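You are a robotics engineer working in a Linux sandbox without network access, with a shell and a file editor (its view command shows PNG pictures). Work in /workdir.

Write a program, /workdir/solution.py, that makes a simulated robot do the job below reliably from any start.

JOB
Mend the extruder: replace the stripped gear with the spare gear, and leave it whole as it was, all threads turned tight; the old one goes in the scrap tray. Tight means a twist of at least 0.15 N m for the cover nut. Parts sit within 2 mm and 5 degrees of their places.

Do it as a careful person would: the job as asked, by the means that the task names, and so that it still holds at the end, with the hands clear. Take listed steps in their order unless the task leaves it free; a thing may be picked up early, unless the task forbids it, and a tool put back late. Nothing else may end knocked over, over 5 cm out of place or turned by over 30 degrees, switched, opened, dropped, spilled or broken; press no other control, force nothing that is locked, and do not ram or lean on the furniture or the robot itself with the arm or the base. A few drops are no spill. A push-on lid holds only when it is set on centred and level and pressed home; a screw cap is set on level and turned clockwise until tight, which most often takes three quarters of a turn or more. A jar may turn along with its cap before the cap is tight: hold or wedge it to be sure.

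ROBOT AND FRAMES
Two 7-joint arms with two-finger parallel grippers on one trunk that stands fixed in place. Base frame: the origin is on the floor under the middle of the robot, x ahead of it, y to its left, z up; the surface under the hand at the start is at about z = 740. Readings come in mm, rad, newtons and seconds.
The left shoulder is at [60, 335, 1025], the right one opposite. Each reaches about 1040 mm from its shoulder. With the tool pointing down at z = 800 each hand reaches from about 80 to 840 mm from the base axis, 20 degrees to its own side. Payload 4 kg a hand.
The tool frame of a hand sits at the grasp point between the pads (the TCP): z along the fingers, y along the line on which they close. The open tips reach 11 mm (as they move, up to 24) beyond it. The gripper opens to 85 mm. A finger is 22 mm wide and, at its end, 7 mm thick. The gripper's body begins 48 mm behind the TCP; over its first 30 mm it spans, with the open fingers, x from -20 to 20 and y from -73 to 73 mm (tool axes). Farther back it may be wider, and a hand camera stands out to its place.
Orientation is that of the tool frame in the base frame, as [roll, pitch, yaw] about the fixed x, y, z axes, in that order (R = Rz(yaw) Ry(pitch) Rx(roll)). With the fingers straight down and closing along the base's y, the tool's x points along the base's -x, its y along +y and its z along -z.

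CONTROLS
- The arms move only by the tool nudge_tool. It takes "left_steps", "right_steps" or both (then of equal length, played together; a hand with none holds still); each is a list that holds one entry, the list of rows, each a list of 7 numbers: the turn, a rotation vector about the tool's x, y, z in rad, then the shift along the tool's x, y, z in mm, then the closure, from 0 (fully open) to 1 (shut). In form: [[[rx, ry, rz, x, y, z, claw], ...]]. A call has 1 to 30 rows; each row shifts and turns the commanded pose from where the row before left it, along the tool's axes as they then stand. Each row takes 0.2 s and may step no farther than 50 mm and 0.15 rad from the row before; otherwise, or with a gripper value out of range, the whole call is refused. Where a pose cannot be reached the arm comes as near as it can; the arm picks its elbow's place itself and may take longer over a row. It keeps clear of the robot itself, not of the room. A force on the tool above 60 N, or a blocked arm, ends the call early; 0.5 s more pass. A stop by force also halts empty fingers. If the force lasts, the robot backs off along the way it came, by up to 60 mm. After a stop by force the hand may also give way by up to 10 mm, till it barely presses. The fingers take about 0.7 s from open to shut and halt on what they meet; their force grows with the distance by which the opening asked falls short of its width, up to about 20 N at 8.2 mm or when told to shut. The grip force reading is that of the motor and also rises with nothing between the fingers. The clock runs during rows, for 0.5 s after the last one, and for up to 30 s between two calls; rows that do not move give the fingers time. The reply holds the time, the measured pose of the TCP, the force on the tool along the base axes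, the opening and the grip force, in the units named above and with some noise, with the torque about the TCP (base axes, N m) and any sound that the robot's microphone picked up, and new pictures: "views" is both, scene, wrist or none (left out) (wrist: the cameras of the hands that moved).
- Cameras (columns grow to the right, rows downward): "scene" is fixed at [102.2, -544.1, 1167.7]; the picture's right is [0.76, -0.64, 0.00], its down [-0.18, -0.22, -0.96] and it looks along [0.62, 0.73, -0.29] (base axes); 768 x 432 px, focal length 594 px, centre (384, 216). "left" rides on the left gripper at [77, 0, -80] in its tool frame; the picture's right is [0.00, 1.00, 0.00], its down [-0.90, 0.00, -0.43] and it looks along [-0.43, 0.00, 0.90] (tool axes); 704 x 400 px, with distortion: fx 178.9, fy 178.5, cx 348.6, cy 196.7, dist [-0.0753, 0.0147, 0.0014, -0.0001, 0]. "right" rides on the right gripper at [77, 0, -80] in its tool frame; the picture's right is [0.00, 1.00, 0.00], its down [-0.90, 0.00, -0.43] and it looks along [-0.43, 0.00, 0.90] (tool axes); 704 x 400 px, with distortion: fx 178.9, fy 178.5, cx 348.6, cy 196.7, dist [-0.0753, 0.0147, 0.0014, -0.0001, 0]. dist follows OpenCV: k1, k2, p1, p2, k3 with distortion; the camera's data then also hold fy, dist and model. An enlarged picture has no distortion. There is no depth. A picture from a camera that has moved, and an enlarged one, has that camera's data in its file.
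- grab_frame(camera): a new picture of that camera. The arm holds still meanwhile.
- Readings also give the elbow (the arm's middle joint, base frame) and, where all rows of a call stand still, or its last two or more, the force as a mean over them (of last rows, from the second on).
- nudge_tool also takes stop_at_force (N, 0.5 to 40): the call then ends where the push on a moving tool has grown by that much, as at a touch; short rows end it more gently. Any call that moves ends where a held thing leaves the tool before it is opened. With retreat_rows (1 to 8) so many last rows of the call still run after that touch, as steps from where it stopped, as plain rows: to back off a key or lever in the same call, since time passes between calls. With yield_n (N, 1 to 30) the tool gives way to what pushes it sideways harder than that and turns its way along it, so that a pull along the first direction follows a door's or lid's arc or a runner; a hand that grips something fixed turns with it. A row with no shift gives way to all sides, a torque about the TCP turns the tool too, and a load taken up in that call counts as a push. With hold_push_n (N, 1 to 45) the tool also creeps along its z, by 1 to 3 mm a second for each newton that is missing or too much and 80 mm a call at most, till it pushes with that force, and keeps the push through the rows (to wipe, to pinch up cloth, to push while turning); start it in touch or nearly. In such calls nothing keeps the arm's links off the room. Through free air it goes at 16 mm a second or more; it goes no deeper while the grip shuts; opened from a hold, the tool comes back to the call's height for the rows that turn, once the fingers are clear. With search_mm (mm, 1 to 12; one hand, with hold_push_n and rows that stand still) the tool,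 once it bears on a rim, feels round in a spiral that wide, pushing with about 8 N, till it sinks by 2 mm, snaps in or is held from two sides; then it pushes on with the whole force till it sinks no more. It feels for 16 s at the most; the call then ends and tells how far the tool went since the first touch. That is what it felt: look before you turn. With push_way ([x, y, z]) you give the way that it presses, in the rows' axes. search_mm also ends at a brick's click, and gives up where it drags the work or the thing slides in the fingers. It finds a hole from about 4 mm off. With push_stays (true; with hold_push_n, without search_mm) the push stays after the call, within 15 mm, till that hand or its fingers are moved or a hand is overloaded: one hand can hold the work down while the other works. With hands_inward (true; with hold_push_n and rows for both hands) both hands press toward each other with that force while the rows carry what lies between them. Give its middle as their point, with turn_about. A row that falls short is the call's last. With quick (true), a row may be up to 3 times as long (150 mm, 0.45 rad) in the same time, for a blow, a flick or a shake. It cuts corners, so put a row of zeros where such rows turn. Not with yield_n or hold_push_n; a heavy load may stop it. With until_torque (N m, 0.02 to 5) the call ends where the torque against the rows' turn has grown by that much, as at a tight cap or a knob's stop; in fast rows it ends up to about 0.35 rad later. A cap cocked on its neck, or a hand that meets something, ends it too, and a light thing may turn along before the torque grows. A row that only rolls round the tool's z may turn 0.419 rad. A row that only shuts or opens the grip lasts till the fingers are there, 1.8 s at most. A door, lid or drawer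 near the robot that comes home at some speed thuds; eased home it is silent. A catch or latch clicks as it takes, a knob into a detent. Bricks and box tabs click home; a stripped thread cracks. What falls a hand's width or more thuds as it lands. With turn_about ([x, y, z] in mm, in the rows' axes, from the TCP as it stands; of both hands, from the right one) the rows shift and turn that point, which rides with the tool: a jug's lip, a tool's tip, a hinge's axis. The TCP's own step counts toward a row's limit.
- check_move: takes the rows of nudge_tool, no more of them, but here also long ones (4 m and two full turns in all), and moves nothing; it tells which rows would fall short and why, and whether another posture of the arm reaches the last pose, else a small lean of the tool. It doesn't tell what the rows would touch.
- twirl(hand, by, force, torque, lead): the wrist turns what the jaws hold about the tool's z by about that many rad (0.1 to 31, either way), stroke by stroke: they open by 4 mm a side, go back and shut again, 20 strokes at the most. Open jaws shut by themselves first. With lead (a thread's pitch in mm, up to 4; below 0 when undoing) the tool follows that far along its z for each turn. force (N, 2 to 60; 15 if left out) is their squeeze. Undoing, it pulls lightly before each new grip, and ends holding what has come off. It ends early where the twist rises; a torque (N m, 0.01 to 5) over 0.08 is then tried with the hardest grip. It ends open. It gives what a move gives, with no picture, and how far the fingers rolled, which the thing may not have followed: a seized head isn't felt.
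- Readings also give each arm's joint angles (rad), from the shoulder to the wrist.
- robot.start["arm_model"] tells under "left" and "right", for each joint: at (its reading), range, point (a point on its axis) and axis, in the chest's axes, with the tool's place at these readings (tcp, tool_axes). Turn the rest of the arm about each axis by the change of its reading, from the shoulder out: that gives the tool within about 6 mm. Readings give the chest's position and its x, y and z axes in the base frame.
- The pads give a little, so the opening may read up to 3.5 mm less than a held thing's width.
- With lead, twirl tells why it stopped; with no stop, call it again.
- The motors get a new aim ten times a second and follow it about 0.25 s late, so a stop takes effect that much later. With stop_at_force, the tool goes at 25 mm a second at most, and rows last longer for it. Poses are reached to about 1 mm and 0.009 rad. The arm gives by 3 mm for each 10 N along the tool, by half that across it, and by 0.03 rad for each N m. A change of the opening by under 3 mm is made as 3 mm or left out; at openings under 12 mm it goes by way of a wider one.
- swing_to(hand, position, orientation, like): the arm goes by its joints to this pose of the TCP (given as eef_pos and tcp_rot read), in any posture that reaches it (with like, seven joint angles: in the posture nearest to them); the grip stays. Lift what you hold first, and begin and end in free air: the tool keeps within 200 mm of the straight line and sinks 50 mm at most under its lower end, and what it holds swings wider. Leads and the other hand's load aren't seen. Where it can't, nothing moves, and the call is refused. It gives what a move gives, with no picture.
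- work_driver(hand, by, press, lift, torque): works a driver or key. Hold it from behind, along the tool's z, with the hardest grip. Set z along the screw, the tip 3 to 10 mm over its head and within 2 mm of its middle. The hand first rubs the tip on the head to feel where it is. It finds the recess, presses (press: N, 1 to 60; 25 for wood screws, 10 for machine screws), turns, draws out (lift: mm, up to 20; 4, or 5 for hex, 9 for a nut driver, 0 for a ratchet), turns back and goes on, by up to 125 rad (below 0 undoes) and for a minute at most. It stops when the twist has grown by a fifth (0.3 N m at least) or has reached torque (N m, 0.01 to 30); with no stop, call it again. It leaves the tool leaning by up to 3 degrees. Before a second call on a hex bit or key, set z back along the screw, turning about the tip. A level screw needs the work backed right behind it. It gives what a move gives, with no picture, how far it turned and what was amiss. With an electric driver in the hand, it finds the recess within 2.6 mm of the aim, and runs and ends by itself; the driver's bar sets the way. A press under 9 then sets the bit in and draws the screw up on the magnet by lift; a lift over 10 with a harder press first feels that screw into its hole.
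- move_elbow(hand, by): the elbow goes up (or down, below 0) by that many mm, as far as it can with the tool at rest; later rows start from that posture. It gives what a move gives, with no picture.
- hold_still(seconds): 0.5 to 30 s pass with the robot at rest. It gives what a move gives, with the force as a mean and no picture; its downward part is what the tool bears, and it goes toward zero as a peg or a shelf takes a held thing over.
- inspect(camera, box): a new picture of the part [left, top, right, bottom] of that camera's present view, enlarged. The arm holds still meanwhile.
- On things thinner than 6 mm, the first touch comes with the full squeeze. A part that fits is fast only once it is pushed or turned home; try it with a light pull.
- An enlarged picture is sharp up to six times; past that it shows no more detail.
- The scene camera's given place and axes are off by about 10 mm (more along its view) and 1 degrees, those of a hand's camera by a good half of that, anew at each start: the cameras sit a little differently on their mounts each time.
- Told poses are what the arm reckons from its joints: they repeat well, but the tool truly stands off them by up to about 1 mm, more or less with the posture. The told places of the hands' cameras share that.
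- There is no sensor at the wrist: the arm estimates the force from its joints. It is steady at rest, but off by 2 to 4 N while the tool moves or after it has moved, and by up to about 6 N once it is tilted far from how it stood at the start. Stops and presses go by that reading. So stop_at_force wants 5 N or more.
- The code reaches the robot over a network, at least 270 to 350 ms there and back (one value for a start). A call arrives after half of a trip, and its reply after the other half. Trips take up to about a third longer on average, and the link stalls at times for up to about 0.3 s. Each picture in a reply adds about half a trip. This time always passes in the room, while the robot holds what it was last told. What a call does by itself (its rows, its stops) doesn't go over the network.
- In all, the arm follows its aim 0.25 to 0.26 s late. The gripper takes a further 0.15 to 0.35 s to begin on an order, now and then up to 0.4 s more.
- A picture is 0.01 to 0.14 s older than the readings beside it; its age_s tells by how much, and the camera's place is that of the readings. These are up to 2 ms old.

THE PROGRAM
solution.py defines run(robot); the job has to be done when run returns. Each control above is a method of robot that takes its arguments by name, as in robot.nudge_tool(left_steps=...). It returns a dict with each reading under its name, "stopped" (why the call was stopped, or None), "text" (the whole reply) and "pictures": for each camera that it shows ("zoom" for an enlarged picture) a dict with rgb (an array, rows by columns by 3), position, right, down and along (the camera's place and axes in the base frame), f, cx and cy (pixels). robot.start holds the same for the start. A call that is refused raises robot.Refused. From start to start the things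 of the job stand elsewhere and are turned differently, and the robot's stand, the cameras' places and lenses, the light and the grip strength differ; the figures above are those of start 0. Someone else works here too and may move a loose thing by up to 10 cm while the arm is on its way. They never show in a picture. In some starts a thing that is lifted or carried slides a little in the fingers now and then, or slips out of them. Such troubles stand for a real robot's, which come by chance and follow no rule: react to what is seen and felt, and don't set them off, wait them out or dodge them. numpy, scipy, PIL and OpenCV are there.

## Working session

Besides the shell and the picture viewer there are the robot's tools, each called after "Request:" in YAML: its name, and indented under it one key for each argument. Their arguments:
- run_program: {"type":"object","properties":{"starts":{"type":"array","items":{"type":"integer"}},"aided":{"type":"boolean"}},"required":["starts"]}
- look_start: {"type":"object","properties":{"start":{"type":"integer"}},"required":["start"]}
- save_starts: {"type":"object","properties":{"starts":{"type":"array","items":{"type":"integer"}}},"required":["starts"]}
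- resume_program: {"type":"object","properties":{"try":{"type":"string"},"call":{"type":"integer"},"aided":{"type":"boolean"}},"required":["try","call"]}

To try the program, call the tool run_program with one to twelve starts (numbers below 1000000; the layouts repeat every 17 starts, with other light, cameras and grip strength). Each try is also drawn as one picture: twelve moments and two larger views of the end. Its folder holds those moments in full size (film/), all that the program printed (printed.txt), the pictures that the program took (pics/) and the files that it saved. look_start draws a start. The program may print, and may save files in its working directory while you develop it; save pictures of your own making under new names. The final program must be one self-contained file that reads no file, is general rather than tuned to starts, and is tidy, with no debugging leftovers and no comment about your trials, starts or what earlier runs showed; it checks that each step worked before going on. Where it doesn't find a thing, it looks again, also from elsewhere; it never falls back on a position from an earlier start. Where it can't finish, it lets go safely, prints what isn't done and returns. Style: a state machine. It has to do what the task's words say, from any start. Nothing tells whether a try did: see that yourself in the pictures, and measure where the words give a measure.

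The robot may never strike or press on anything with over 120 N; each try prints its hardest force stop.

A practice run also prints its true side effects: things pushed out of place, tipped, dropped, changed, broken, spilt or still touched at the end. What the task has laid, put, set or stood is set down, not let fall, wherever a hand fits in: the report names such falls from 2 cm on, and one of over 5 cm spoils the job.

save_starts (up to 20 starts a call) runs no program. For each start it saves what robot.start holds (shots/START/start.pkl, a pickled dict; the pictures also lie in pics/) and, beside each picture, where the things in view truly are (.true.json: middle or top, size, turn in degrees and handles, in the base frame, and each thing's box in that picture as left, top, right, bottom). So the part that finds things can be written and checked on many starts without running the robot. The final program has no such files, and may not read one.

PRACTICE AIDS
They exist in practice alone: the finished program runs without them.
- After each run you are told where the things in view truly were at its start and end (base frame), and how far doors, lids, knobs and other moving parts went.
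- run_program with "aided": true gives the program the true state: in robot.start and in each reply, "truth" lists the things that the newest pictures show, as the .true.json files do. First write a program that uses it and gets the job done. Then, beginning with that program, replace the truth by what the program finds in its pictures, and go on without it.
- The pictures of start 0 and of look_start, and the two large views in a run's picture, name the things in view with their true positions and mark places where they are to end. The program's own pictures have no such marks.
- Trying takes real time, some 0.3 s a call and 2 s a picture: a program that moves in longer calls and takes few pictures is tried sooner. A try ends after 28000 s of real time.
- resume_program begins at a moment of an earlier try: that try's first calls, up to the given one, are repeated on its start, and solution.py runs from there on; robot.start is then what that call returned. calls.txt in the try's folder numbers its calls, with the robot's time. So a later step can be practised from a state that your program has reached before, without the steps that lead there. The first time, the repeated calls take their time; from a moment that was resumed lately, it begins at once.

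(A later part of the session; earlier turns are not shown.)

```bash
                                       ((-200, 250), 280, 0.3), ((0, 260), 260, 0.3)):
            for arm in sorted(self.arms, key=lambda arm: arm is not self.active):
                point = middle + [shift[0], shift[1] * arm.side, 0]
                yield arm, self.viewpoint(arm, point, height, winding)

    def search(self, part):
        """Looks for a loose part, from more and more places."""
        for arm, tool in self.lookouts(part):
            self.travel(arm, tool)
            for guess in self.plan.spots(self.overview(arm), part, self.table_z):
                pose = self.measure(arm, part, guess, 12)
                if pose is not None:
                    part.pose = pose
                    return
        part.pose = None
        raise Setback(f'the {part.name} is nowhere to be seen')

    def check_grip(self, arm):
        """Measures how the part sits between the pads; tells whether that could be seen."""
        part = arm.load
        view = arm.look(apply(arm.pose @ part.held, (0, 0, 0)), 0.8 * part.radius + 12)
        leeway = spans(7, 0.7, 7, 0.01, 0.25)
        across = inv(part.held)[:3, :3]
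        leeway = np.hstack([leeway[:, :3] @ across.T, leeway[:, 3:] @ across.T])
        if part.fit_yaw:
            leeway = np.vstack([leeway, spans(yaw=part.fit_yaw if part.period < pi else 0.02)])
        fit = fit_part([view], part, view.tool @ part.held, leeway)
        if fit.quality > 0.45:
            part.held = inv(view.tool) @ fit.pose
        return fit.quality > 0.45

    # -- handling

    def reach_for(self, part, goal=None, tilts=None):
        """Brings an open hand round a part, seeing on the way that it is still there."""
        for _ in range(4):
            if part.pose is None:
                self.search(part)
            arm, tool, held = self.choose_grip(part, goal, tilts)
            self.use(arm)
            self.rise(arm)
            arm.open(part.opening)
            grip = inv(part.pose) @ tool
            for height, slack in ((self.table_z + TRAVEL_HEIGHT - tool[2, 3], 12), (36, 4)):
                (arm.move if slack < 12 else lambda pose: self.travel(arm, pose))(raised(tool, height))
                pose = self.measure(arm, part, part.pose, slack)
                if pose is None or abs(wrapped(yaw_of(pose) - yaw_of(part.pose))) > 0.5:
                    break
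                part.pose, tool = pose, pose @ grip
            else:
                self.lower(arm, tool, 22)
                if arm.pose[2, 3] > tool[2, 3] + 2.5:
                    raise Setback(f'the hand met something on its way to the {part.name}')
                part.held = inv(arm.pose) @ part.pose
                return arm
            if pose is not None:
                part.pose = pose
            elif not part.seated:
                self.search(part)
        raise Setback(f'the {part.name} could not be measured')

    def lower(self, arm, tool, free, beyond=0.0):
        """Lowers the hand to a pose, lining up until the height at which it may first touch."""
        for height in (free + 4, free + 1.5):
            arm.move(raised(tool, height), step=8)
        if free > 10:
            arm.feel(raised(tool, 3))
        for _ in range(2):
            if not arm.feel(raised(tool, -beyond)) or arm.pose[2, 3] < tool[2, 3] + 1:
                break

    def grasp(self, arm, part):
        arm.shut()
        if abs(arm.reading('width') - part.width) > 3:
            arm.open(part.opening)
            raise Setback(f'the fingers did not close on the {part.name}')
        arm.load = part

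    def lift(self, arm, part):
        """Draws the held part gently off what it stands on or in."""
        part.seated = False
        if arm.feel(raised(arm.pose, 26 if gap(part.pose, self.site) < 60 else 6), force=14):
            arm.open(part.opening)
            part.seated = gap(part.pose, self.site) < 60
            raise Setback(f'the {part.name} does not come free')
        self.rise(arm)

    def take(self, part, goal=None):
        arm = self.reach_for(part, goal)
        self.grasp(arm, part)
        self.lift(arm, part)
        return arm

    def carry(self, arm, goal, height):
        """Holds the part at a height over a goal; gives the tool's pose that puts it there."""
        part = arm.load
        tool = self.best_tool(arm, part, goal, part.held)[1]
        if tool is None:
            raise Setback(f'the {part.name} cannot be put in place with this grip')
        goal = tool @ part.held
        self.travel(arm, raised(tool, height))
        self.check_grip(arm)
        return goal @ inv(part.held)

    def release(self, arm):
        part = arm.load
        part.pose = arm.pose @ part.held
        arm.open(part.opening)
        arm.move(raised(arm.pose, 30), step=10)

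    def set_down(self, arm, goal):
        part = arm.load
        tool = self.carry(arm, goal, 30)
        self.lower(arm, tool, 6, beyond=3)
        if arm.pose[2, 3] > tool[2, 3] + 4:
            raise Setback(f'something is in the way of the {part.name}')
        self.release(arm)
        part.pose = goal

    def park(self, arm):
        self.set_down(arm, self.parking_place(arm, arm.load))

    def insert(self, arm, home, depth):
        """Puts the held part onto its studs or into its seat, which it enters by a depth."""
        part = arm.load
        for _ in range(3):
            tool = self.carry(arm, arm.site @ home, depth + 12)
            self.lower(arm, tool, depth + 1, beyond=2)
            if arm.pose[2, 3] > tool[2, 3] + 1.5:
                down = [float(value) for value in -arm.pose[2, :3]]
                arm.play([np.zeros(6)] * 5, hold_push_n=8, search_mm=3, push_way=down)
            if arm.pose[2, 3] < tool[2, 3] + 1.5:
                self.release(arm)
                part.pose, part.seated = self.site @ home, True
                return
            arm.feel(raised(tool, depth + 12), force=14)
        raise Setback(f'the {part.name} does not go home')

    def let_go(self):
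        """Sets down whatever a hand holds and lifts the hands."""
        for arm in self.arms:
            try:
                if arm.load:
                    self.park(arm)
            except Setback:
                if arm.load:
                    arm.feel(raised(arm.pose, self.table_z + 15 - arm.pose[2, 3]))
                    self.release(arm)
            self.rise(arm)


class Job(Bench):
    """The state machine: each state is a method that returns the name of the next one."""

    def survey(self):
        """Calibrates both cameras, maps the table and measures the extruder with each arm."""
        for arm in self.arms:
            self.stand_by(arm)
        for arm in self.arms:
            if arm.site is None:
                self.travel(arm, pointing_down((430, 130 * arm.side, self.table_z + 280), 0.2 * arm.side, 0.35))
                arm.calibrate()
                self.find_extruder(arm)
        if gap(self.arms[0].site, self.arms[1].site) > 6:
            for arm in self.arms:
                arm.site = None
            raise Setback('the two cameras disagree about the extruder')
        self.backdrop = self.plan.backdrop()
        for part in (*self.nuts, self.cover, self.old):
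            part.pose, part.seated = self.site @ part.home, True
        return 'unscrew'

    def find_extruder(self, arm):
        pair = NutPair('extruder')
        for x, y, tilt in ((420, 130, -0.3), (470, 0, -0.3), (440, 280, -0.3), (380, 100, 0.1)):
            self.travel(arm, pointing_down((x, y * arm.side, self.table_z + 280), 0.2 * arm.side, tilt))
            view = self.overview(arm)
            guesses = self.plan.spots(view, pair, self.table_z)
            for part in (self.spare, self.tray):
                if part.pose is None:
                    poses = (self.measure(arm, part, guess, 12) for guess in self.plan.spots(view, part, self.table_z))
                    part.pose = next((pose for pose in poses if pose is not None), None)
            for guess in guesses:
                pose = self.measure(arm, pair, guess, 12, depth=12)
                if pose is not None and self.measure_extruder(arm, pair, pose):
                    return
        raise Setback('the extruder is nowhere to be seen')

    def measure_extruder(self, arm, pair, pose):
        views = []
        for winding in (0.3, 1.5):
            self.travel(arm, self.viewpoint(arm, pose[:3, 3], 65, winding))
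            views.append(arm.look(pose[:3, 3], 30 + 25 * winding))
        fit = fit_part(views, pair, pose, spans(6, 6, 10, yaw=0.08))
        sites = [raised(fit.pose, pair.box[0][2]) @ spin(way) for way in (0, pi)]
        covers = [fit_part(views, self.cover, site @ self.cover.home, spans(1, 1, 1)).quality for site in sites]
        if fit.quality < 0.6:
            return False
        self.site = arm.site = sites[int(np.argmax(covers))]
        self.table_z = self.site[2, 3]
        return True

    def unscrew(self):
        """Takes the next nut off and sets it down on the table."""
        nut = next((nut for nut in self.nuts if nut.seated), None)
        if nut is None:
            return 'lift_cover'
        arm = self.reach_for(nut, tilts=(0.0,))
        for _ in range(5):
            stopped = arm.twirl(-31, lead=-PITCH, force=25)
            if stopped and 'come off' in stopped:
                break
        else:
            raise Setback('a nut does not come off')
        arm.claw = 1.0
        arm.load, nut.held = nut, nut.grip(0.0, 0.0)
        self.lift(arm, nut)
        self.park(arm)
        return 'unscrew'

    def lift_cover(self):
        if self.cover.seated:
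            self.park(self.take(self.cover))
        return 'scrap_gear'

    def scrap_gear(self):
        """Takes the stripped gear out and stands it in the tray."""
        if self.tray.pose is None:
            self.search(self.tray)
        standing = frame(Z * (Tray.floor - self.old.box[0][2]))
        seated = self.old.seated
        arm = self.reach_for(self.old, self.tray.pose @ standing)
        if seated:
            self.spare.home = self.old.home @ spin(yaw_of(self.old.pose) - yaw_of(self.site))
        self.grasp(arm, self.old)
        self.lift(arm, self.old)
        for _ in range(3):
            tool = self.best_tool(arm, self.old, self.tray.pose @ standing, self.old.held)[1]
            if tool is None:
                raise Setback('the tray is out of reach with this grip')
            self.travel(arm, raised(tool, self.table_z + TRAVEL_HEIGHT - tool[2, 3]))
            pose = self.measure(arm, self.tray, self.tray.pose, 15)
            if pose is not None:
                self.tray.pose = pose
                self.set_down(arm, pose @ standing)
                return 'fit_gear'
            self.search(self.tray)
        raise Setback('the tray could not be measured')

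    def fit_gear(self):
        arm = self.take(self.spare, self.site @ self.spare.home)
        self.insert(arm, self.spare.home, 9)
        return 'fit_cover'

    def fit_cover(self):
        arm = self.take(self.cover, self.site @ self.cover.home)
        self.insert(arm, self.cover.home, 22)
        return 'screw_on'

    def screw_on(self):
        """Puts the next nut on its stud and turns it tight."""
        nut = next((nut for nut in self.nuts if not nut.tight), None)
        if nut is None:
            return 'check'
        if not nut.seated:
            start = raised(nut.home, THREAD)
            self.insert(self.take(nut, self.site @ start), start, 8)
        arm, tool, _ = self.choose_grip(nut, tilts=(0.0,))
        if arm is not self.active or gap(arm.pose, tool) > 10:
            self.travel(arm, raised(tool, 30))
        self.run_down(arm, nut)
        self.tighten(arm, nut)
        return 'screw_on'

    def nut_height(self, arm, nut):
        """How far a nut on its stud stands over its seat."""
        home = arm.site @ nut.home
        view = arm.look(home[:3, 3] + Z * 3, 20)
        fit = fit_part([view], nut, raised(home, 3), spans(0.3, 0.3, 6))
        if fit.quality < 0.5:
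            nut.seated = False
            raise Setback('the nut is not on its stud')
        return fit.pose[2, 3] - home[2, 3]

    def surround(self, arm, nut, height):
        """Centres the open hand on a nut that stands at a height over its seat."""
        position = (arm.site @ nut.home)[:3, 3] + Z * (height + nut.grip_z + PAD_DEPTH)
        for _ in range(2):
            arm.move(pointing_down(position, yaw_of(arm.pose)), step=8)

    def run_down(self, arm, nut):
        height = self.nut_height(arm, nut)
        for _ in range(6):
            self.surround(arm, nut, max(0, height))
            stopped = arm.twirl(np.clip(2 * pi * height / PITCH + 2, 3, 31), lead=PITCH, force=20, torque=0.2)
            height = self.nut_height(arm, nut)
            if height < (1.0 if stopped else 0.4):
                return
        raise Setback('the nut does not run down its thread')

    def tighten(self, arm, nut):
        """Full-grip strokes, until the wrist has felt the twist of a tight nut three times."""
        arm.wind_to(2.4 + 0.7 * arm.side)
        self.surround(arm, nut, 0)
        felt = 0
        for _ in range(10):
            arm.shut()
            stopped = arm.roll(1.4, pace=0.28, until_torque=0.3)
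            twist = arm.reading('ft_torque')[2]
            arm.open(32)
            felt += bool(stopped) or twist > TIGHT
            if felt >= 3:
                break
            arm.wind_to(2.4 + 0.7 * arm.side)
        if felt < 3 or self.nut_height(arm, nut) > 1:
            raise Setback('the nut does not get tight')
        nut.tight, nut.pose = True, self.site @ nut.home
        self.rise(arm)

    def check(self):
        self.stand_by(self.active)
        return 'done'

    def run(self):
        state, setbacks = 'survey', Counter()
        while state != 'done':
            try:
                state = getattr(self, state)()
            except Setback as setback:
                print(f'{state}: {setback}')
                setbacks[state] += 1
                self.let_go()
                if setbacks[state] >= TRIES:
                    print('Not done:', state)
                    return
        print('The extruder is mended.')


def run(robot):
    Job(robot).run()
E
cat > t1.py <<'E'
from ds import *
import main as m, time
np.set_printoptions(precision=1,suppress=True,linewidth=190)
M=pickle.load(open('mounts3.pkl','rb')); ims=[]
for s in STARTS:
    st,D=load(s); tools(D)
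    d=[d for d in D if d['tag']=='overAz'][0]
    v=m.View(d['pic'],d['tool'],M[s,d['hand']],d['width']); P=m.Plan(); t=time.time()
    tr={t['name']:t['centre'][:2] for t in st['truth']+d['truth'] if 'centre' in t}
    out=[]
    for part,n in ((m.NutPair(''),'extruder cover'),(m.SpareGear(''),'spare gear'),(m.Tray(''),'scrap tray'),(m.Cover(''),None),(m.Nut(''),None),(m.OldGear(''),None)):
        S=P.spots(v,part,740); out.append([ (p[:2,3]-tr.get(n,0)).round().astype(int).tolist() for p in S])
    print(s,out,'%.1f'%(time.time()-t))
    im=m.sample(v.rgb,v.pixels(P.points(740))).astype(np.uint8); im[P.bare,1]=200; im[P.backdrop()>0,0]=200
    ims.append(im)
mont(ims,4,'m.png',.9)
E
python t1.py
```

```text
1 [[[-7, -2], [43, 60], [-39, 68], [15, -88]], [[-1, -1], [153, 483], [99, 441], [113, 325]], [[-3, -2]], [[548, -50], [700, 120], [626, -70], [926, -142]], [[642, -8], [638, -128], [616, -434], [652, -128]], []] 2.2
2 [[[43, 60], [-41, 60], [17, -88], [-41, -30]], [[0, 1], [94, -61], [104, 149], [98, -13]], [[-3, -3]], [[568, 84], [924, 364], [694, -518], [704, -130]], [[718, -72], [718, -196], [704, -192], [704, -74]], []] 2.2
3 [[[39, -68], [-39, 66], [-9, -4], [-29, -80]], [[223, -344], [-1, -2], [99, -284], [131, -308]], [[-3, -3]], [[798, 342], [616, 134], [680, -142], [868, 346]], [[764, -136]], []] 2.1
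4 [[[-27, -10], [45, -52], [-21, -84]], [[0, 0], [114, 82], [120, 476], [94, 214]], [[-13, 9]], [[884, -426], [710, -96], [664, 32], [868, 242]], [[786, -60], [772, -62], [664, -328]], []] 2.1
5 [[[-3, 4], [43, 60], [-39, 66], [45, -54]], [[-1, -1], [89, 265], [83, 425], [131, 457]], [[-3, -3]], [[842, 342], [596, -44], [842, 216], [688, -72]], [[714, -6], [714, -130], [700, -10], [700, -128]], []] 2.2
6 [[[47, -54], [129, -34], [-11, -2], [-15, -88]], [[261, -84], [191, 356], [125, 314], [179, -76]], [[-4, -2]], [[596, 4], [598, 124], [870, -212], [786, -202]], [[706, -62], [720, -62], [614, -332]], []] 2.1
7 [[[-1, 2], [145, 66], [43, -52], [-45, -52]], [[-1, 0], [319, -76], [327, 152], [319, -32]], [[-5, -1]], [[546, 70], [916, -322], [530, 498], [622, 68]], [[642, 2], [642, 126], [630, 8], [628, 124]], []] 2.2
8 [[[-1, -90], [-43, -30], [47, -42]], [[89, -153], [61, -143], [85, 233], [63, -97]], [[-5, -2]], [[854, 298], [794, 262], [610, -124], [592, 6]], [[708, -62], [694, -62], [608, -330], [722, -62]], []] 2.4
10 [[[-41, 61], [43, 61], [-15, -1]], [[-2, 0], [348, 118], [300, 104], [318, -46]], [[-2, -1]], [[650, -22], [850, 252], [408, 448], [754, 26]], [[786, 56], [770, 58], [776, 46]], []] 2.2
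12 [[[3, 6], [-25, 80], [47, 62], [-11, -88]], [[1, 0], [329, -296], [385, 52], [289, -162]], [[-1, -1]], [[896, -384], [606, -116], [756, -70], [624, 130]], [[786, -4], [786, -128], [772, -8], [772, -128]], []] 2.4
13 [[[-15, -88], [45, -38], [-37, -24]], [[0, -1], [400, -101], [380, 135], [376, 89]], [[-13, 9]], [[710, -98], [860, 198], [650, 20], [596, -136]], [[784, -62], [770, -64], [796, -56]], []] 2.4
16 [[[-3, 3], [43, 61], [-39, 69], [47, -45]], [[0, 0], [460, 522], [336, 236], [366, 382]], [[-3, -3]], [[548, -58], [896, 366], [826, 348], [558, -128]], [[644, -6], [640, -128], [616, -434], [632, -12]], []] 2.4
```

View /workdir/dev/m.png

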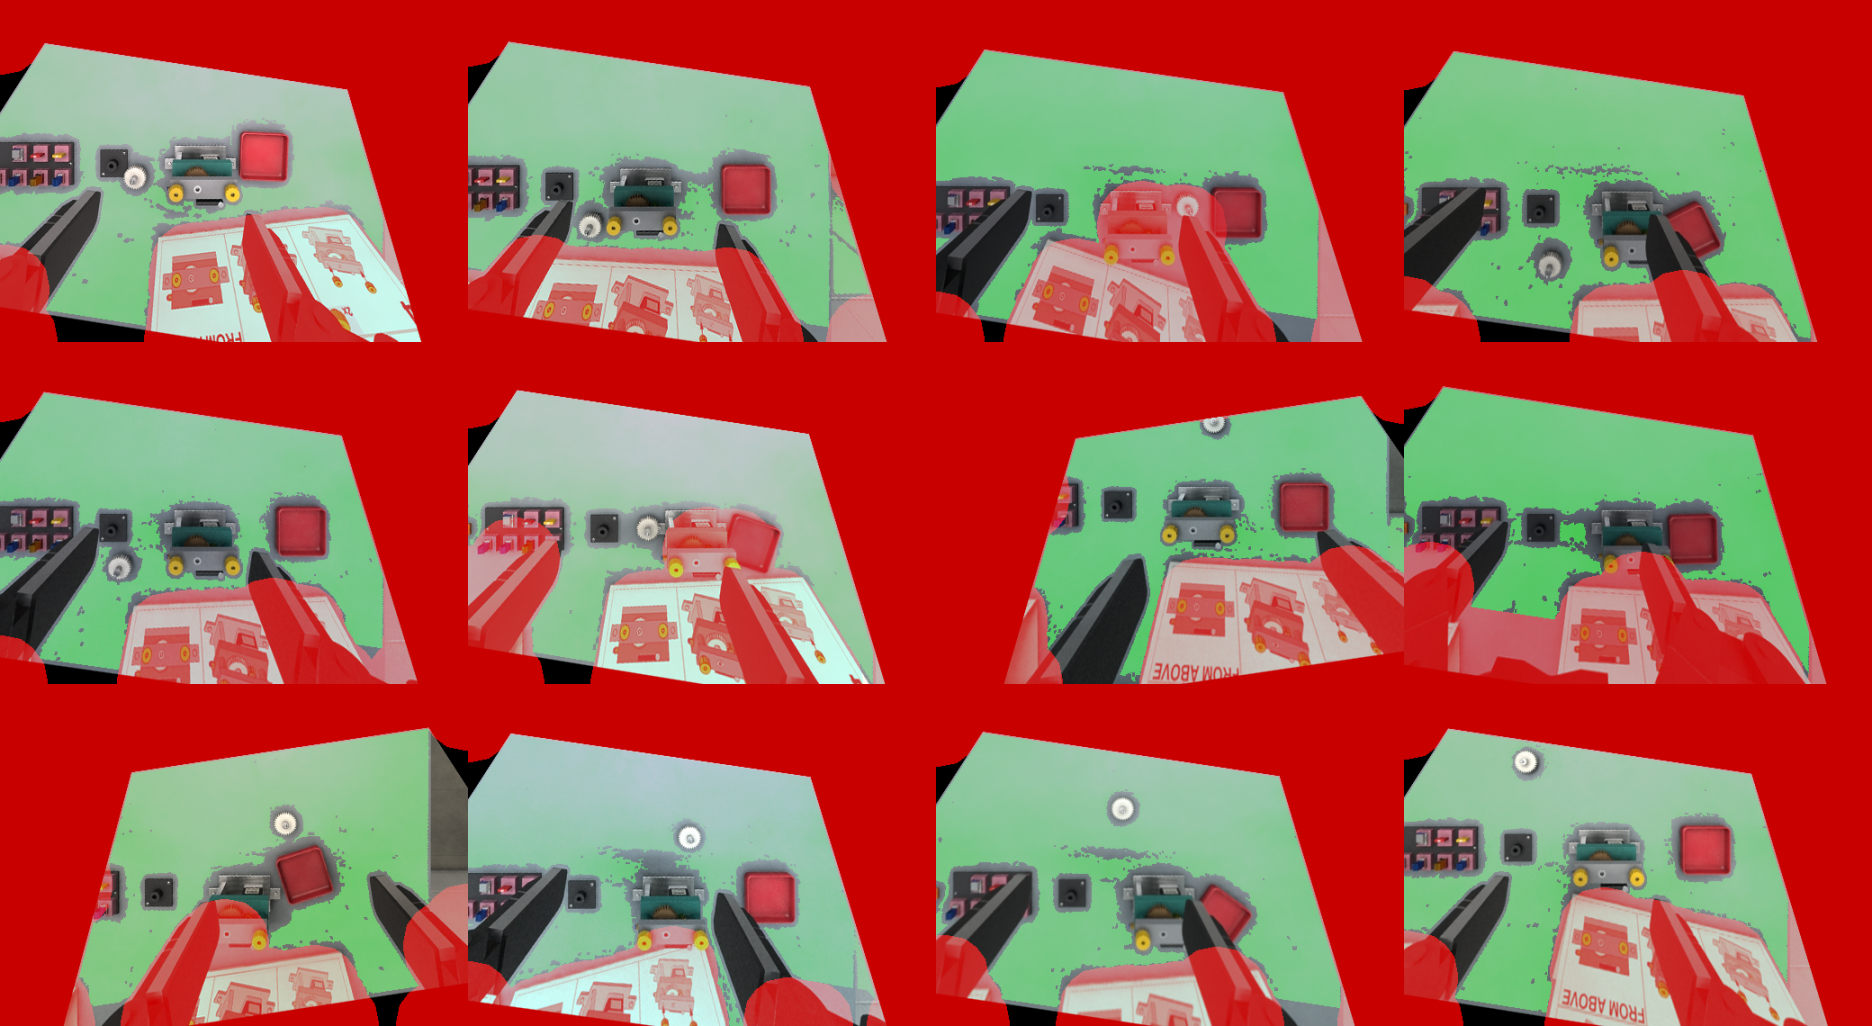

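```bash
cd /workdir; ls; ls dev runs | head -80; wc -l dev/main.py; sed -n 1,420p dev/main.py
```

```text
dev
pics
runs
shots
solution.py
start0
dev:
a.py
b.py
base.py
c.py
collect1.py
d.py
ds.py
e.py
eng.py
fing.py
m.png
m2.png
m3.png
m_left0.png
m_left1.png
m_left2.png
m_right0.png
m_right1.png
m_right2.png
m_scene0.png
m_scene1.png
m_scene2.png
main.py
mont.py
mounts.pkl
mounts2.pkl
mounts3.pkl
t1.py

runs:
002_start0
003_start0
004_start0
005_start0
006_start0
007_start0
008_start0
009_start0
010_start0
011_start0
012_start0
013_start1
013_start10
013_start12
013_start13
013_start16
013_start2
013_start3
013_start4
013_start5
013_start6
013_start7
013_start8
014_start1
1150 dev/main.py
"""Mend the extruder: swap the stripped gear for the spare and close it up again.

Lengths are in mm and angles in rad; a pose is a 4 x 4 matrix.  Parts are found by
their colour in wide views and then measured by fitting their outlines to enlarged
pictures of the hand cameras, which are first calibrated on the hands' own fingers.
"""
from collections import Counter
from functools import lru_cache

import cv2
import numpy as np
from numpy import pi
from numpy.linalg import inv, norm
from scipy.spatial.transform import Rotation

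X, Y, Z = np.eye(3)

TABLE_Z = 740.0       # first guess; the extruder's measured height replaces it
TRAVEL_HEIGHT = 162   # of the tool over the table: any load clears the extruder
REACH = 724           # from the shoulder to the wrist
WRIST = 309           # from the wrist to the tool's centre
PAD_DEPTH = 18        # from the tool's centre to the part of the pads that grips
PITCH = 0.8           # of the studs' thread
THREAD = 4.8          # how far a nut runs down until it sits
TIGHT = 0.15          # N m
TRIES = 6             # setbacks that one state may meet


class Setback(Exception):
    """A step did not work out; the state that it belongs to may be tried again."""


# ------------------------------------------------------------------ poses

def frame(position=(0, 0, 0), turn=(0, 0, 0)):
    """The pose at a position, turned by a rotation vector or matrix."""
    turn = np.asarray(turn, float)
    pose = np.eye(4)
    pose[:3, :3] = turn if turn.ndim == 2 else Rotation.from_rotvec(turn).as_matrix()
    pose[:3, 3] = position
    return pose


def apply(pose, points):
    return np.asarray(points, float) @ pose[:3, :3].T + pose[:3, 3]


def spin(angle):
    return frame(turn=Z * angle)


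def raised(pose, height):
    return frame(Z * height) @ pose


def wrapped(angle):
    return (angle + pi) % (2 * pi) - pi


def yaw_of(pose):
    return np.arctan2(-pose[0, 1], pose[1, 1])


def lean_of(pose):
    return np.arccos(min(1.0, abs(pose[2, 2])))


def gap(first, second):
    """The level distance between two poses."""
    return norm(first[:2, 3] - second[:2, 3])


def pointing_down(position, yaw=0.0, tilt=0.0):
    """A tool pose; at yaw 0 the camera is on the robot's side and a tilt below 0 lowers it."""
    return frame(position, Z * yaw) @ np.diag([-1.0, 1, -1, 1]) @ frame(turn=Y * tilt)


def spans(x=0, y=0, z=0, roll=0, pitch=0, yaw=0):
    """How far a pose may be off along and about its own axes, as one twist for each way."""
    twists = np.diag([x, y, z, roll, pitch, yaw]).astype(float)
    return twists[twists.any(axis=1)]


def twisted(pose, twists, points):
    """Where a body's points lie after each of many twists of its pose."""
    turns = pose[:3, :3] @ Rotation.from_rotvec(twists[:, 3:]).as_matrix()
    return points @ turns.transpose(0, 2, 1) + apply(pose, twists[:, :3])[:, None]


# ------------------------------------------------------------------ shapes
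# An outline has one row for each edge point: its place, the edge's direction, and
# 1 or -1 if the tint is stronger or weaker on its left, or 0 if either may be so.
# A box is a pair of opposite corners.

def edge(corners, sign, spacing=np.inf, closed=False):
    corners = np.asarray(corners, float)
    rows = []
    for start, end in zip(corners if closed else corners[:-1], np.roll(corners, -1, 0)):
        length = norm(end - start)
        count = max(1, int(length / spacing))
        rows += [[*(start + (end - start) * (i + 0.5) / count), *((end - start) / length), sign]
                 for i in range(count)]
    return np.array(rows)


def circle(radius, z, count, x=0.0):
    angles = np.arange(count) * 2 * pi / count
    return np.column_stack([x + radius * np.cos(angles), radius * np.sin(angles), np.full(count, z)])


def oblong(length, width, z):
    return np.array([[1, 1, 1], [-1, 1, 1], [-1, -1, 1], [1, -1, 1]]) * [length / 2, width / 2, z]


def fingertip(width):
    """How far the fingers reach beyond the tool's centre at an opening."""
    return np.sqrt(57.15 ** 2 - (width / 2 - 5.8) ** 2) - 33.55


def pad_outline(width):
    tip, y = fingertip(width), width / 2
    base = tip - 37.5
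    lines = [((11, y + 1.6, base + 1), (11, y + 1.6, tip - 6), -1, 1.5),
             ((11, y + 6.6, base + 1), (11, y + 6.6, tip - 15), 1, 1.5),
             ((11, y + 2.1, base), (11, y + 6.1, base), 1, 0.7),
             ((10.1, y + 0.5, tip - 2.05), (10.1, y + 6.1, tip - 2.05), 0, 0.7),
             ((5, y, tip), (-5, y, tip), -1, 1.5),
             ((-11, y, tip - 6), (-11, y, base + 8), -1, 1.5)]
    return np.vstack([edge(np.array([start, end]) * [1, side, 1], sign * side, spacing)
                      for start, end, sign, spacing in lines for side in (1, -1)])


def hand_boxes(width):
    """Pads, fingers, links and palm in the tool's frame."""
    tip, y = fingertip(width), width / 2
    half = np.array([[(-11, y + 0.5, tip - 38), (11, y + 6.6, tip)],
                     [(-7, y + 6.6, tip - 45), (7, y + 14, tip - 7)],
                     [(-21, y - 2, tip - 65), (21, y + 12, tip - 47)],
                     [(-14, y + 6, -78), (14, min(y + 38, 73), tip - 41)],
                     [(-21, 0, -78), (21, y + 12, -48)]])
    return np.sort(np.vstack([half, half * [1, -1, 1]]), axis=1)


@lru_cache(None)
def hand_cloud(width):
    """Points all over the hand, its wrist and its camera."""
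    boxes = [*hand_boxes(width), [(-58, -45, -130), (45, 45, -78)], [(45, -24, -130), (108, 24, -70)]]
    axes = [[np.linspace(low, high, 2 + int((high - low) / 9)) for low, high in zip(*box)] for box in boxes]
    return np.vstack([np.stack(np.meshgrid(*box), -1).reshape(-1, 3) for box in axes])


def screened(eye, points, pose, boxes):
    """Which points lie behind one of the boxes at a pose, as seen from the eye."""
    eye, points = apply(inv(pose), eye), apply(inv(pose), points)
    hits = (np.asarray(boxes, float)[:, :, None] - eye) / (points - eye + 1e-9)
    enter, leave = hits.min(1).max(-1), hits.max(1).min(-1)
    return ((enter < leave) & (enter > 0) & (enter < 1)).any(0)


# The extruder's frame lies on the table under the cover, with x along the row of
# studs and the gear's seat on its negative side.
STUDS = (-45, 45)
SEAT = -10
EXTRUDER_BOXES = np.array([
    [(-82, -14, 0), (82, 14, 6)],         # feet
    [(-57, -33, 0), (57, 33, 57)],        # body and plate
    [(-72, -28, 0), (-57, -12, 56)],      # filament coupling
    [(-12, -38, 0), (41, -27, 82)],       # idler lever
    [(11, -9, 0), (29, 9, 69)],           # pinion
    *([(x - r, -r, 0), (x + r, r, top)] for x in STUDS for r, top in ((7.5, 80), (2.5, 102)))], float)


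class Part:
    """A thing of the job: how it looks, how it is held, and where it is."""
    period = pi / 6      # a turn about its axis that changes nothing
    symmetry = 0.0       # a turn that leaves its footprint the same; 0 if that is round
    ways = (0.0,)        # turns of the grip about its axis that differ
    tilts = (0.0,)       # of the hand about the line on which it closes
    fit_yaw = 0.0        # how far a fit has to search in yaw

    def __init__(self, name, home=None):
        self.name = name
        self.home = home      # in the extruder's frame
        self.pose = None      # in the base frame, as last seen
        self.seated = False
        self.held = None      # in the tool's frame

    def grip(self, way, tilt):
        """The pose of the part in the tool's frame when it is held well."""
        height = self.grip_z + 6 * abs(np.sin(tilt))
        return inv(pointing_down(Z * height, way, tilt) @ frame(-Z * PAD_DEPTH))

    @property
    def radius(self):
        return norm(np.vstack(self.footprint)[:, :2], axis=1).max()


class Nut(Part):
    """Its frame lies in the middle of the knurled head."""
    tint = (0.5, 0.5, -1.0)
    footprint = [circle(11, 0, 24)]
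    box = [(-11, -11, -9.5), (11, 11, 4.6)]
    tilts = (0.0, -0.2, -0.35, 0.2, 0.35)
    width, opening, grip_z = 22, 38, -1.5
    tight = False

    @staticmethod
    def outline(eye, x=0.0):
        rims = np.vstack([circle(11.17, z, 48, x) for z in (4.55, -4.55)])
        ahead = (X * x - eye) / norm(X * x - eye)
        across = np.cross(ahead, X if abs(ahead[0]) < 0.9 else Y)
        rays = (rims - eye) @ np.column_stack([across, np.cross(ahead, across), ahead])
        hull = cv2.convexHull(np.float32(1000 * rays[:, :2] / rays[:, 2:]), None, True, False)
        return edge(rims[hull.ravel()], 1, 1.3, closed=True)

    @staticmethod
    def likeness(red, green, blue, bare):
        return (np.minimum(0.9 * red, green) - blue) / (red + 0.1) * 2 - 0.2


class Gear(Part):
    footprint = [circle(23, 0, 36)]
    box = [(-24, -24, -19), (24, 24, 19)]
    period, fit_yaw = pi / 15, pi / 28
    tilts = (0.0, -0.12, -0.24, -0.36, -0.5, 0.12, 0.24, 0.36, 0.5)
    width, opening, grip_z = 14, 28, 5.5

    @staticmethod
    @lru_cache(None)
    def _outline():
        flanks = np.array([[(21.1, -1.6, -1.25), (23.65, -0.6, -1.25)], [(23.65, 0.6, -1.25), (21.1, 1.6, -1.25)]])
        teeth = [edge(apply(spin(k * pi / 15), flank), 1, 0.8) for k in range(30) for flank in flanks]
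        return np.vstack([*teeth, edge(circle(6.9, 11.6, 40), 0, closed=True),
                          edge(circle(2.25, 20, 16), 0, closed=True)])

    def outline(self, eye):
        return self._outline()


class SpareGear(Gear):
    tint = (0.5, 0.4, 0.1)

    @staticmethod
    def likeness(red, green, blue, bare):
        return (np.minimum(red, np.minimum(green, blue * 1.2)) - 1.05) * 3


class OldGear(Gear):
    tint = (1.0, -0.2, -0.6)

    @staticmethod
    def likeness(red, green, blue, bare):
        shares = np.array([green, blue]) / (red + 0.01)
        return 1.5 - np.hypot((shares[0] - 0.68) / 0.12, (shares[1] - 0.42) / 0.2)


class Cover(Part):
    tint = (0.4, 0.4, 0.2)
    footprint = [oblong(112, 32, 0)]
    box = [(-56, -16, -5), (56, 16, 5)]
    period, symmetry, fit_yaw = 2 * pi, pi, 0.15
    ways = (0.0, pi)
    tilts = (0.0, -0.2, 0.2)
    width, opening, grip_z = 32, 44, 1.2

    @staticmethod
    def outline(eye):
        top, bottom = oblong(112, 32, 5), oblong(112, 32, -5)
        rows = [edge(top, 0, 3, closed=True), edge(circle(6.5, 5, 48, SEAT), 1, closed=True),
                edge(circle(3.5, 5, 32, SEAT), -1, closed=True),
                *(edge(circle(3, 5, 28, x), -1, closed=True) for x in STUDS)]
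        for start, end in zip(bottom, np.roll(bottom, -1, 0)):
            if np.cross(end - start, Z) @ (eye - start) > 0.15 * norm(end - start) * norm(eye - start):
                rows.append(edge([start, end], 0, 3))
        return np.vstack(rows)

    @staticmethod
    def likeness(red, green, blue, bare):
        return (1 - bare) * (abs(red - blue) < 0.35 * green) * (abs(green - 1.05) < 0.5)


class Tray(Part):
    """Its frame lies in the middle of the rim."""
    tint = (1.0, -0.5, -0.5)
    footprint = [oblong(100, 100, 0)]
    box = [(-50, -50, -18), (50, 50, 0)]
    symmetry, fit_yaw = pi / 2, 0.15
    floor = -14

    @staticmethod
    def outline(eye):
        rim, foot = oblong(100, 100, -1), oblong(98, 98, -16)
        sides = []
        for k in range(4):
            near = np.cross(rim[(k + 1) % 4] - rim[k], Z) @ (eye - rim[k]) > 0.07 * 100 * eye[2]
            start, end = (foot if near else rim)[[k, (k + 1) % 4]]
            sides.append(edge([0.85 * start + 0.15 * end, 0.15 * start + 0.85 * end], 1, 2))
        return np.vstack(sides)

    @staticmethod
    def likeness(red, green, blue, bare):
        return (red - 1.8 * np.maximum(green, blue)) / (red + 0.1) * 4


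class NutPair(Part):
    """Both nuts on their studs: the mark by which the extruder is found."""
    tint = Nut.tint
    footprint = [circle(11, 0, 24, x) for x in STUDS]
    box = [(-56, -16, -99.5), (56, 16, 4.6)]
    symmetry, fit_yaw = pi, 0.15
    likeness = staticmethod(Nut.likeness)

    @staticmethod
    def outline(eye):
        return np.vstack([Nut.outline(eye, x) for x in STUDS])


# ------------------------------------------------------------------ pictures

def sample(image, pixels):
    pixels = pixels.astype(np.float32)
    return cv2.remap(image, pixels[..., 0], pixels[..., 1], cv2.INTER_LINEAR)


class View:
    """An enlarged picture of a hand camera, with the hand as it stood."""

    def __init__(self, picture, tool, mount, width):
        self.rgb = np.asarray(picture['rgb'], np.float32)
        self.focal = picture['f']
        self.centre = np.array([picture['cx'], picture['cy']])
        self.tool, self.camera, self.width = tool, tool @ mount, width
        self.screens = [(tool, hand_boxes(width))]
        self._slopes = {}

    def pixels(self, points):
        local = apply(inv(self.camera), points)
        return local[..., :2] / np.maximum(local[..., 2:], 1) * self.focal + self.centre

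    def shows(self, points):
        pixels = self.pixels(points)
        seen = ((pixels > 3) & (pixels < np.array(self.rgb.shape[1::-1]) - 4)).all(-1)
        for pose, boxes in self.screens:
            seen[seen] = ~screened(self.camera[:3, 3], points[seen], pose, boxes)
        return seen

    def contrast(self, tint, blur, pixels, normals, signs):
        """The step of a tint across edges, in units of what grain and shading may cause."""
        if (tint, blur) not in self._slopes:
            image = cv2.GaussianBlur(self.rgb @ np.float32(tint), (0, 0), blur)
            slopes = np.dstack([cv2.Sobel(image, -1, 1, 0), cv2.Sobel(image, -1, 0, 1)]) * (blur + 0.6) / 3.2
            noise = 2 * np.median(norm(slopes, axis=2)) + 0.04 * np.median(self.rgb)
            self._slopes[tint, blur] = slopes / noise
        steps = (sample(self._slopes[tint, blur], pixels) * normals).sum(-1)
        return np.where(signs == 0, abs(steps), steps * signs)

    def bare_table(self, points):
        """Which of these points on the table lie in its largest stretch without an edge."""
        image = np.log(cv2.GaussianBlur(self.rgb, (0, 0), 1.3) + 10)
        slopes = np.hypot(cv2.Sobel(image, -1, 1, 0), cv2.Sobel(image, -1, 0, 1)).mean(-1) / 8
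        calm = np.uint8(slopes < max(0.008, 3.5 * np.percentile(slopes, 35)))
        labels = cv2.connectedComponents(cv2.erode(calm, np.ones((3, 3))), connectivity=4)[1]
        pixels = self.pixels(points).astype(np.float32)
        labels = cv2.remap(np.float32(labels), pixels[..., 0], pixels[..., 1], cv2.INTER_NEAREST).astype(int)
        labels *= self.shows(points)
        return labels == 1 + np.bincount(labels.ravel(), minlength=2)[1:].argmax()


class Fit:
    """Fits an outline to pictures: a random search within the leeway, then least squares."""

    def __init__(self, views, outline, tint, guess, leeway, search=True):
        self.views, self.outline, self.tint, self.guess, self.leeway = views, outline, tint, guess, leeway
        self.amounts = np.zeros(len(leeway))
        self.quality = 0.0
        if search:
            self._search()
        for reach in (4, 3, 2.5, 2, 2, 2):
            self._refine(reach)

    @property
    def pose(self):
        twist = self.amounts @ self.leeway
        return self.guess @ frame(twist[:3], twist[3:])

    def _edges(self):
        """For each view the edge points that it shows, with their pixels, rates and normals."""
        pose = self.pose
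        nudged = np.vstack([self.amounts, self.amounts + 0.01 * np.eye(len(self.amounts))])
        for view in self.views:
            whole = self.outline(apply(inv(pose), view.camera[:3, 3]), view)
            rows = whole[view.shows(apply(pose, whole[:, :3]))]
            if len(rows) > 0.25 * len(whole):
                pixels = view.pixels(twisted(self.guess, nudged @ self.leeway, rows[:, :3]))
                along = view.pixels(apply(pose, rows[:, :3] + 0.1 * rows[:, 3:6])) - pixels[0]
                normals = along[:, ::-1] * [1, -1] / (norm(along, axis=1, keepdims=True) + 1e-9)
                yield view, rows, pixels[0], 100 * (pixels[1:] - pixels[0]), normals

    def _search(self):
        random = np.random.default_rng(0)
        tries = random.uniform(-1, 1, (4000, len(self.amounts)))
        for blur in (4, 2.5, 1.5):
            scores, pace = np.zeros(len(tries)), np.full(len(self.amounts), 1e-6)
            for view, rows, _, rates, normals in self._edges():
                some = slice(None, None, 1 + len(rows) // 250)
                pixels = view.pixels(twisted(self.guess, tries @ self.leeway, rows[some, :3]))
                steps = view.contrast(self.tint, blur, pixels, normals[some], rows[some, 6])
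                scores += (steps / (1 + abs(steps))).sum(1)
                pace = np.maximum(pace, norm(rates, axis=2).mean(1))
            best = tries[np.argsort(-scores)[:25]]
            self.amounts = best[0]
            tries = np.repeat(best, 60, 0)
            tries = (tries + random.normal(size=tries.shape) * np.minimum(blur / pace, 0.4)).clip(-1.1, 1.1)
            tries[::60] = best

    def _refine(self, reach):
        offsets = np.arange(-reach - 0.5, reach + 0.6, 0.5)
        found = []
        for view, rows, pixels, rates, normals in self._edges():
            steps = view.contrast(self.tint, 1, pixels + offsets[:, None, None] * normals, normals, rows[:, 6])
```

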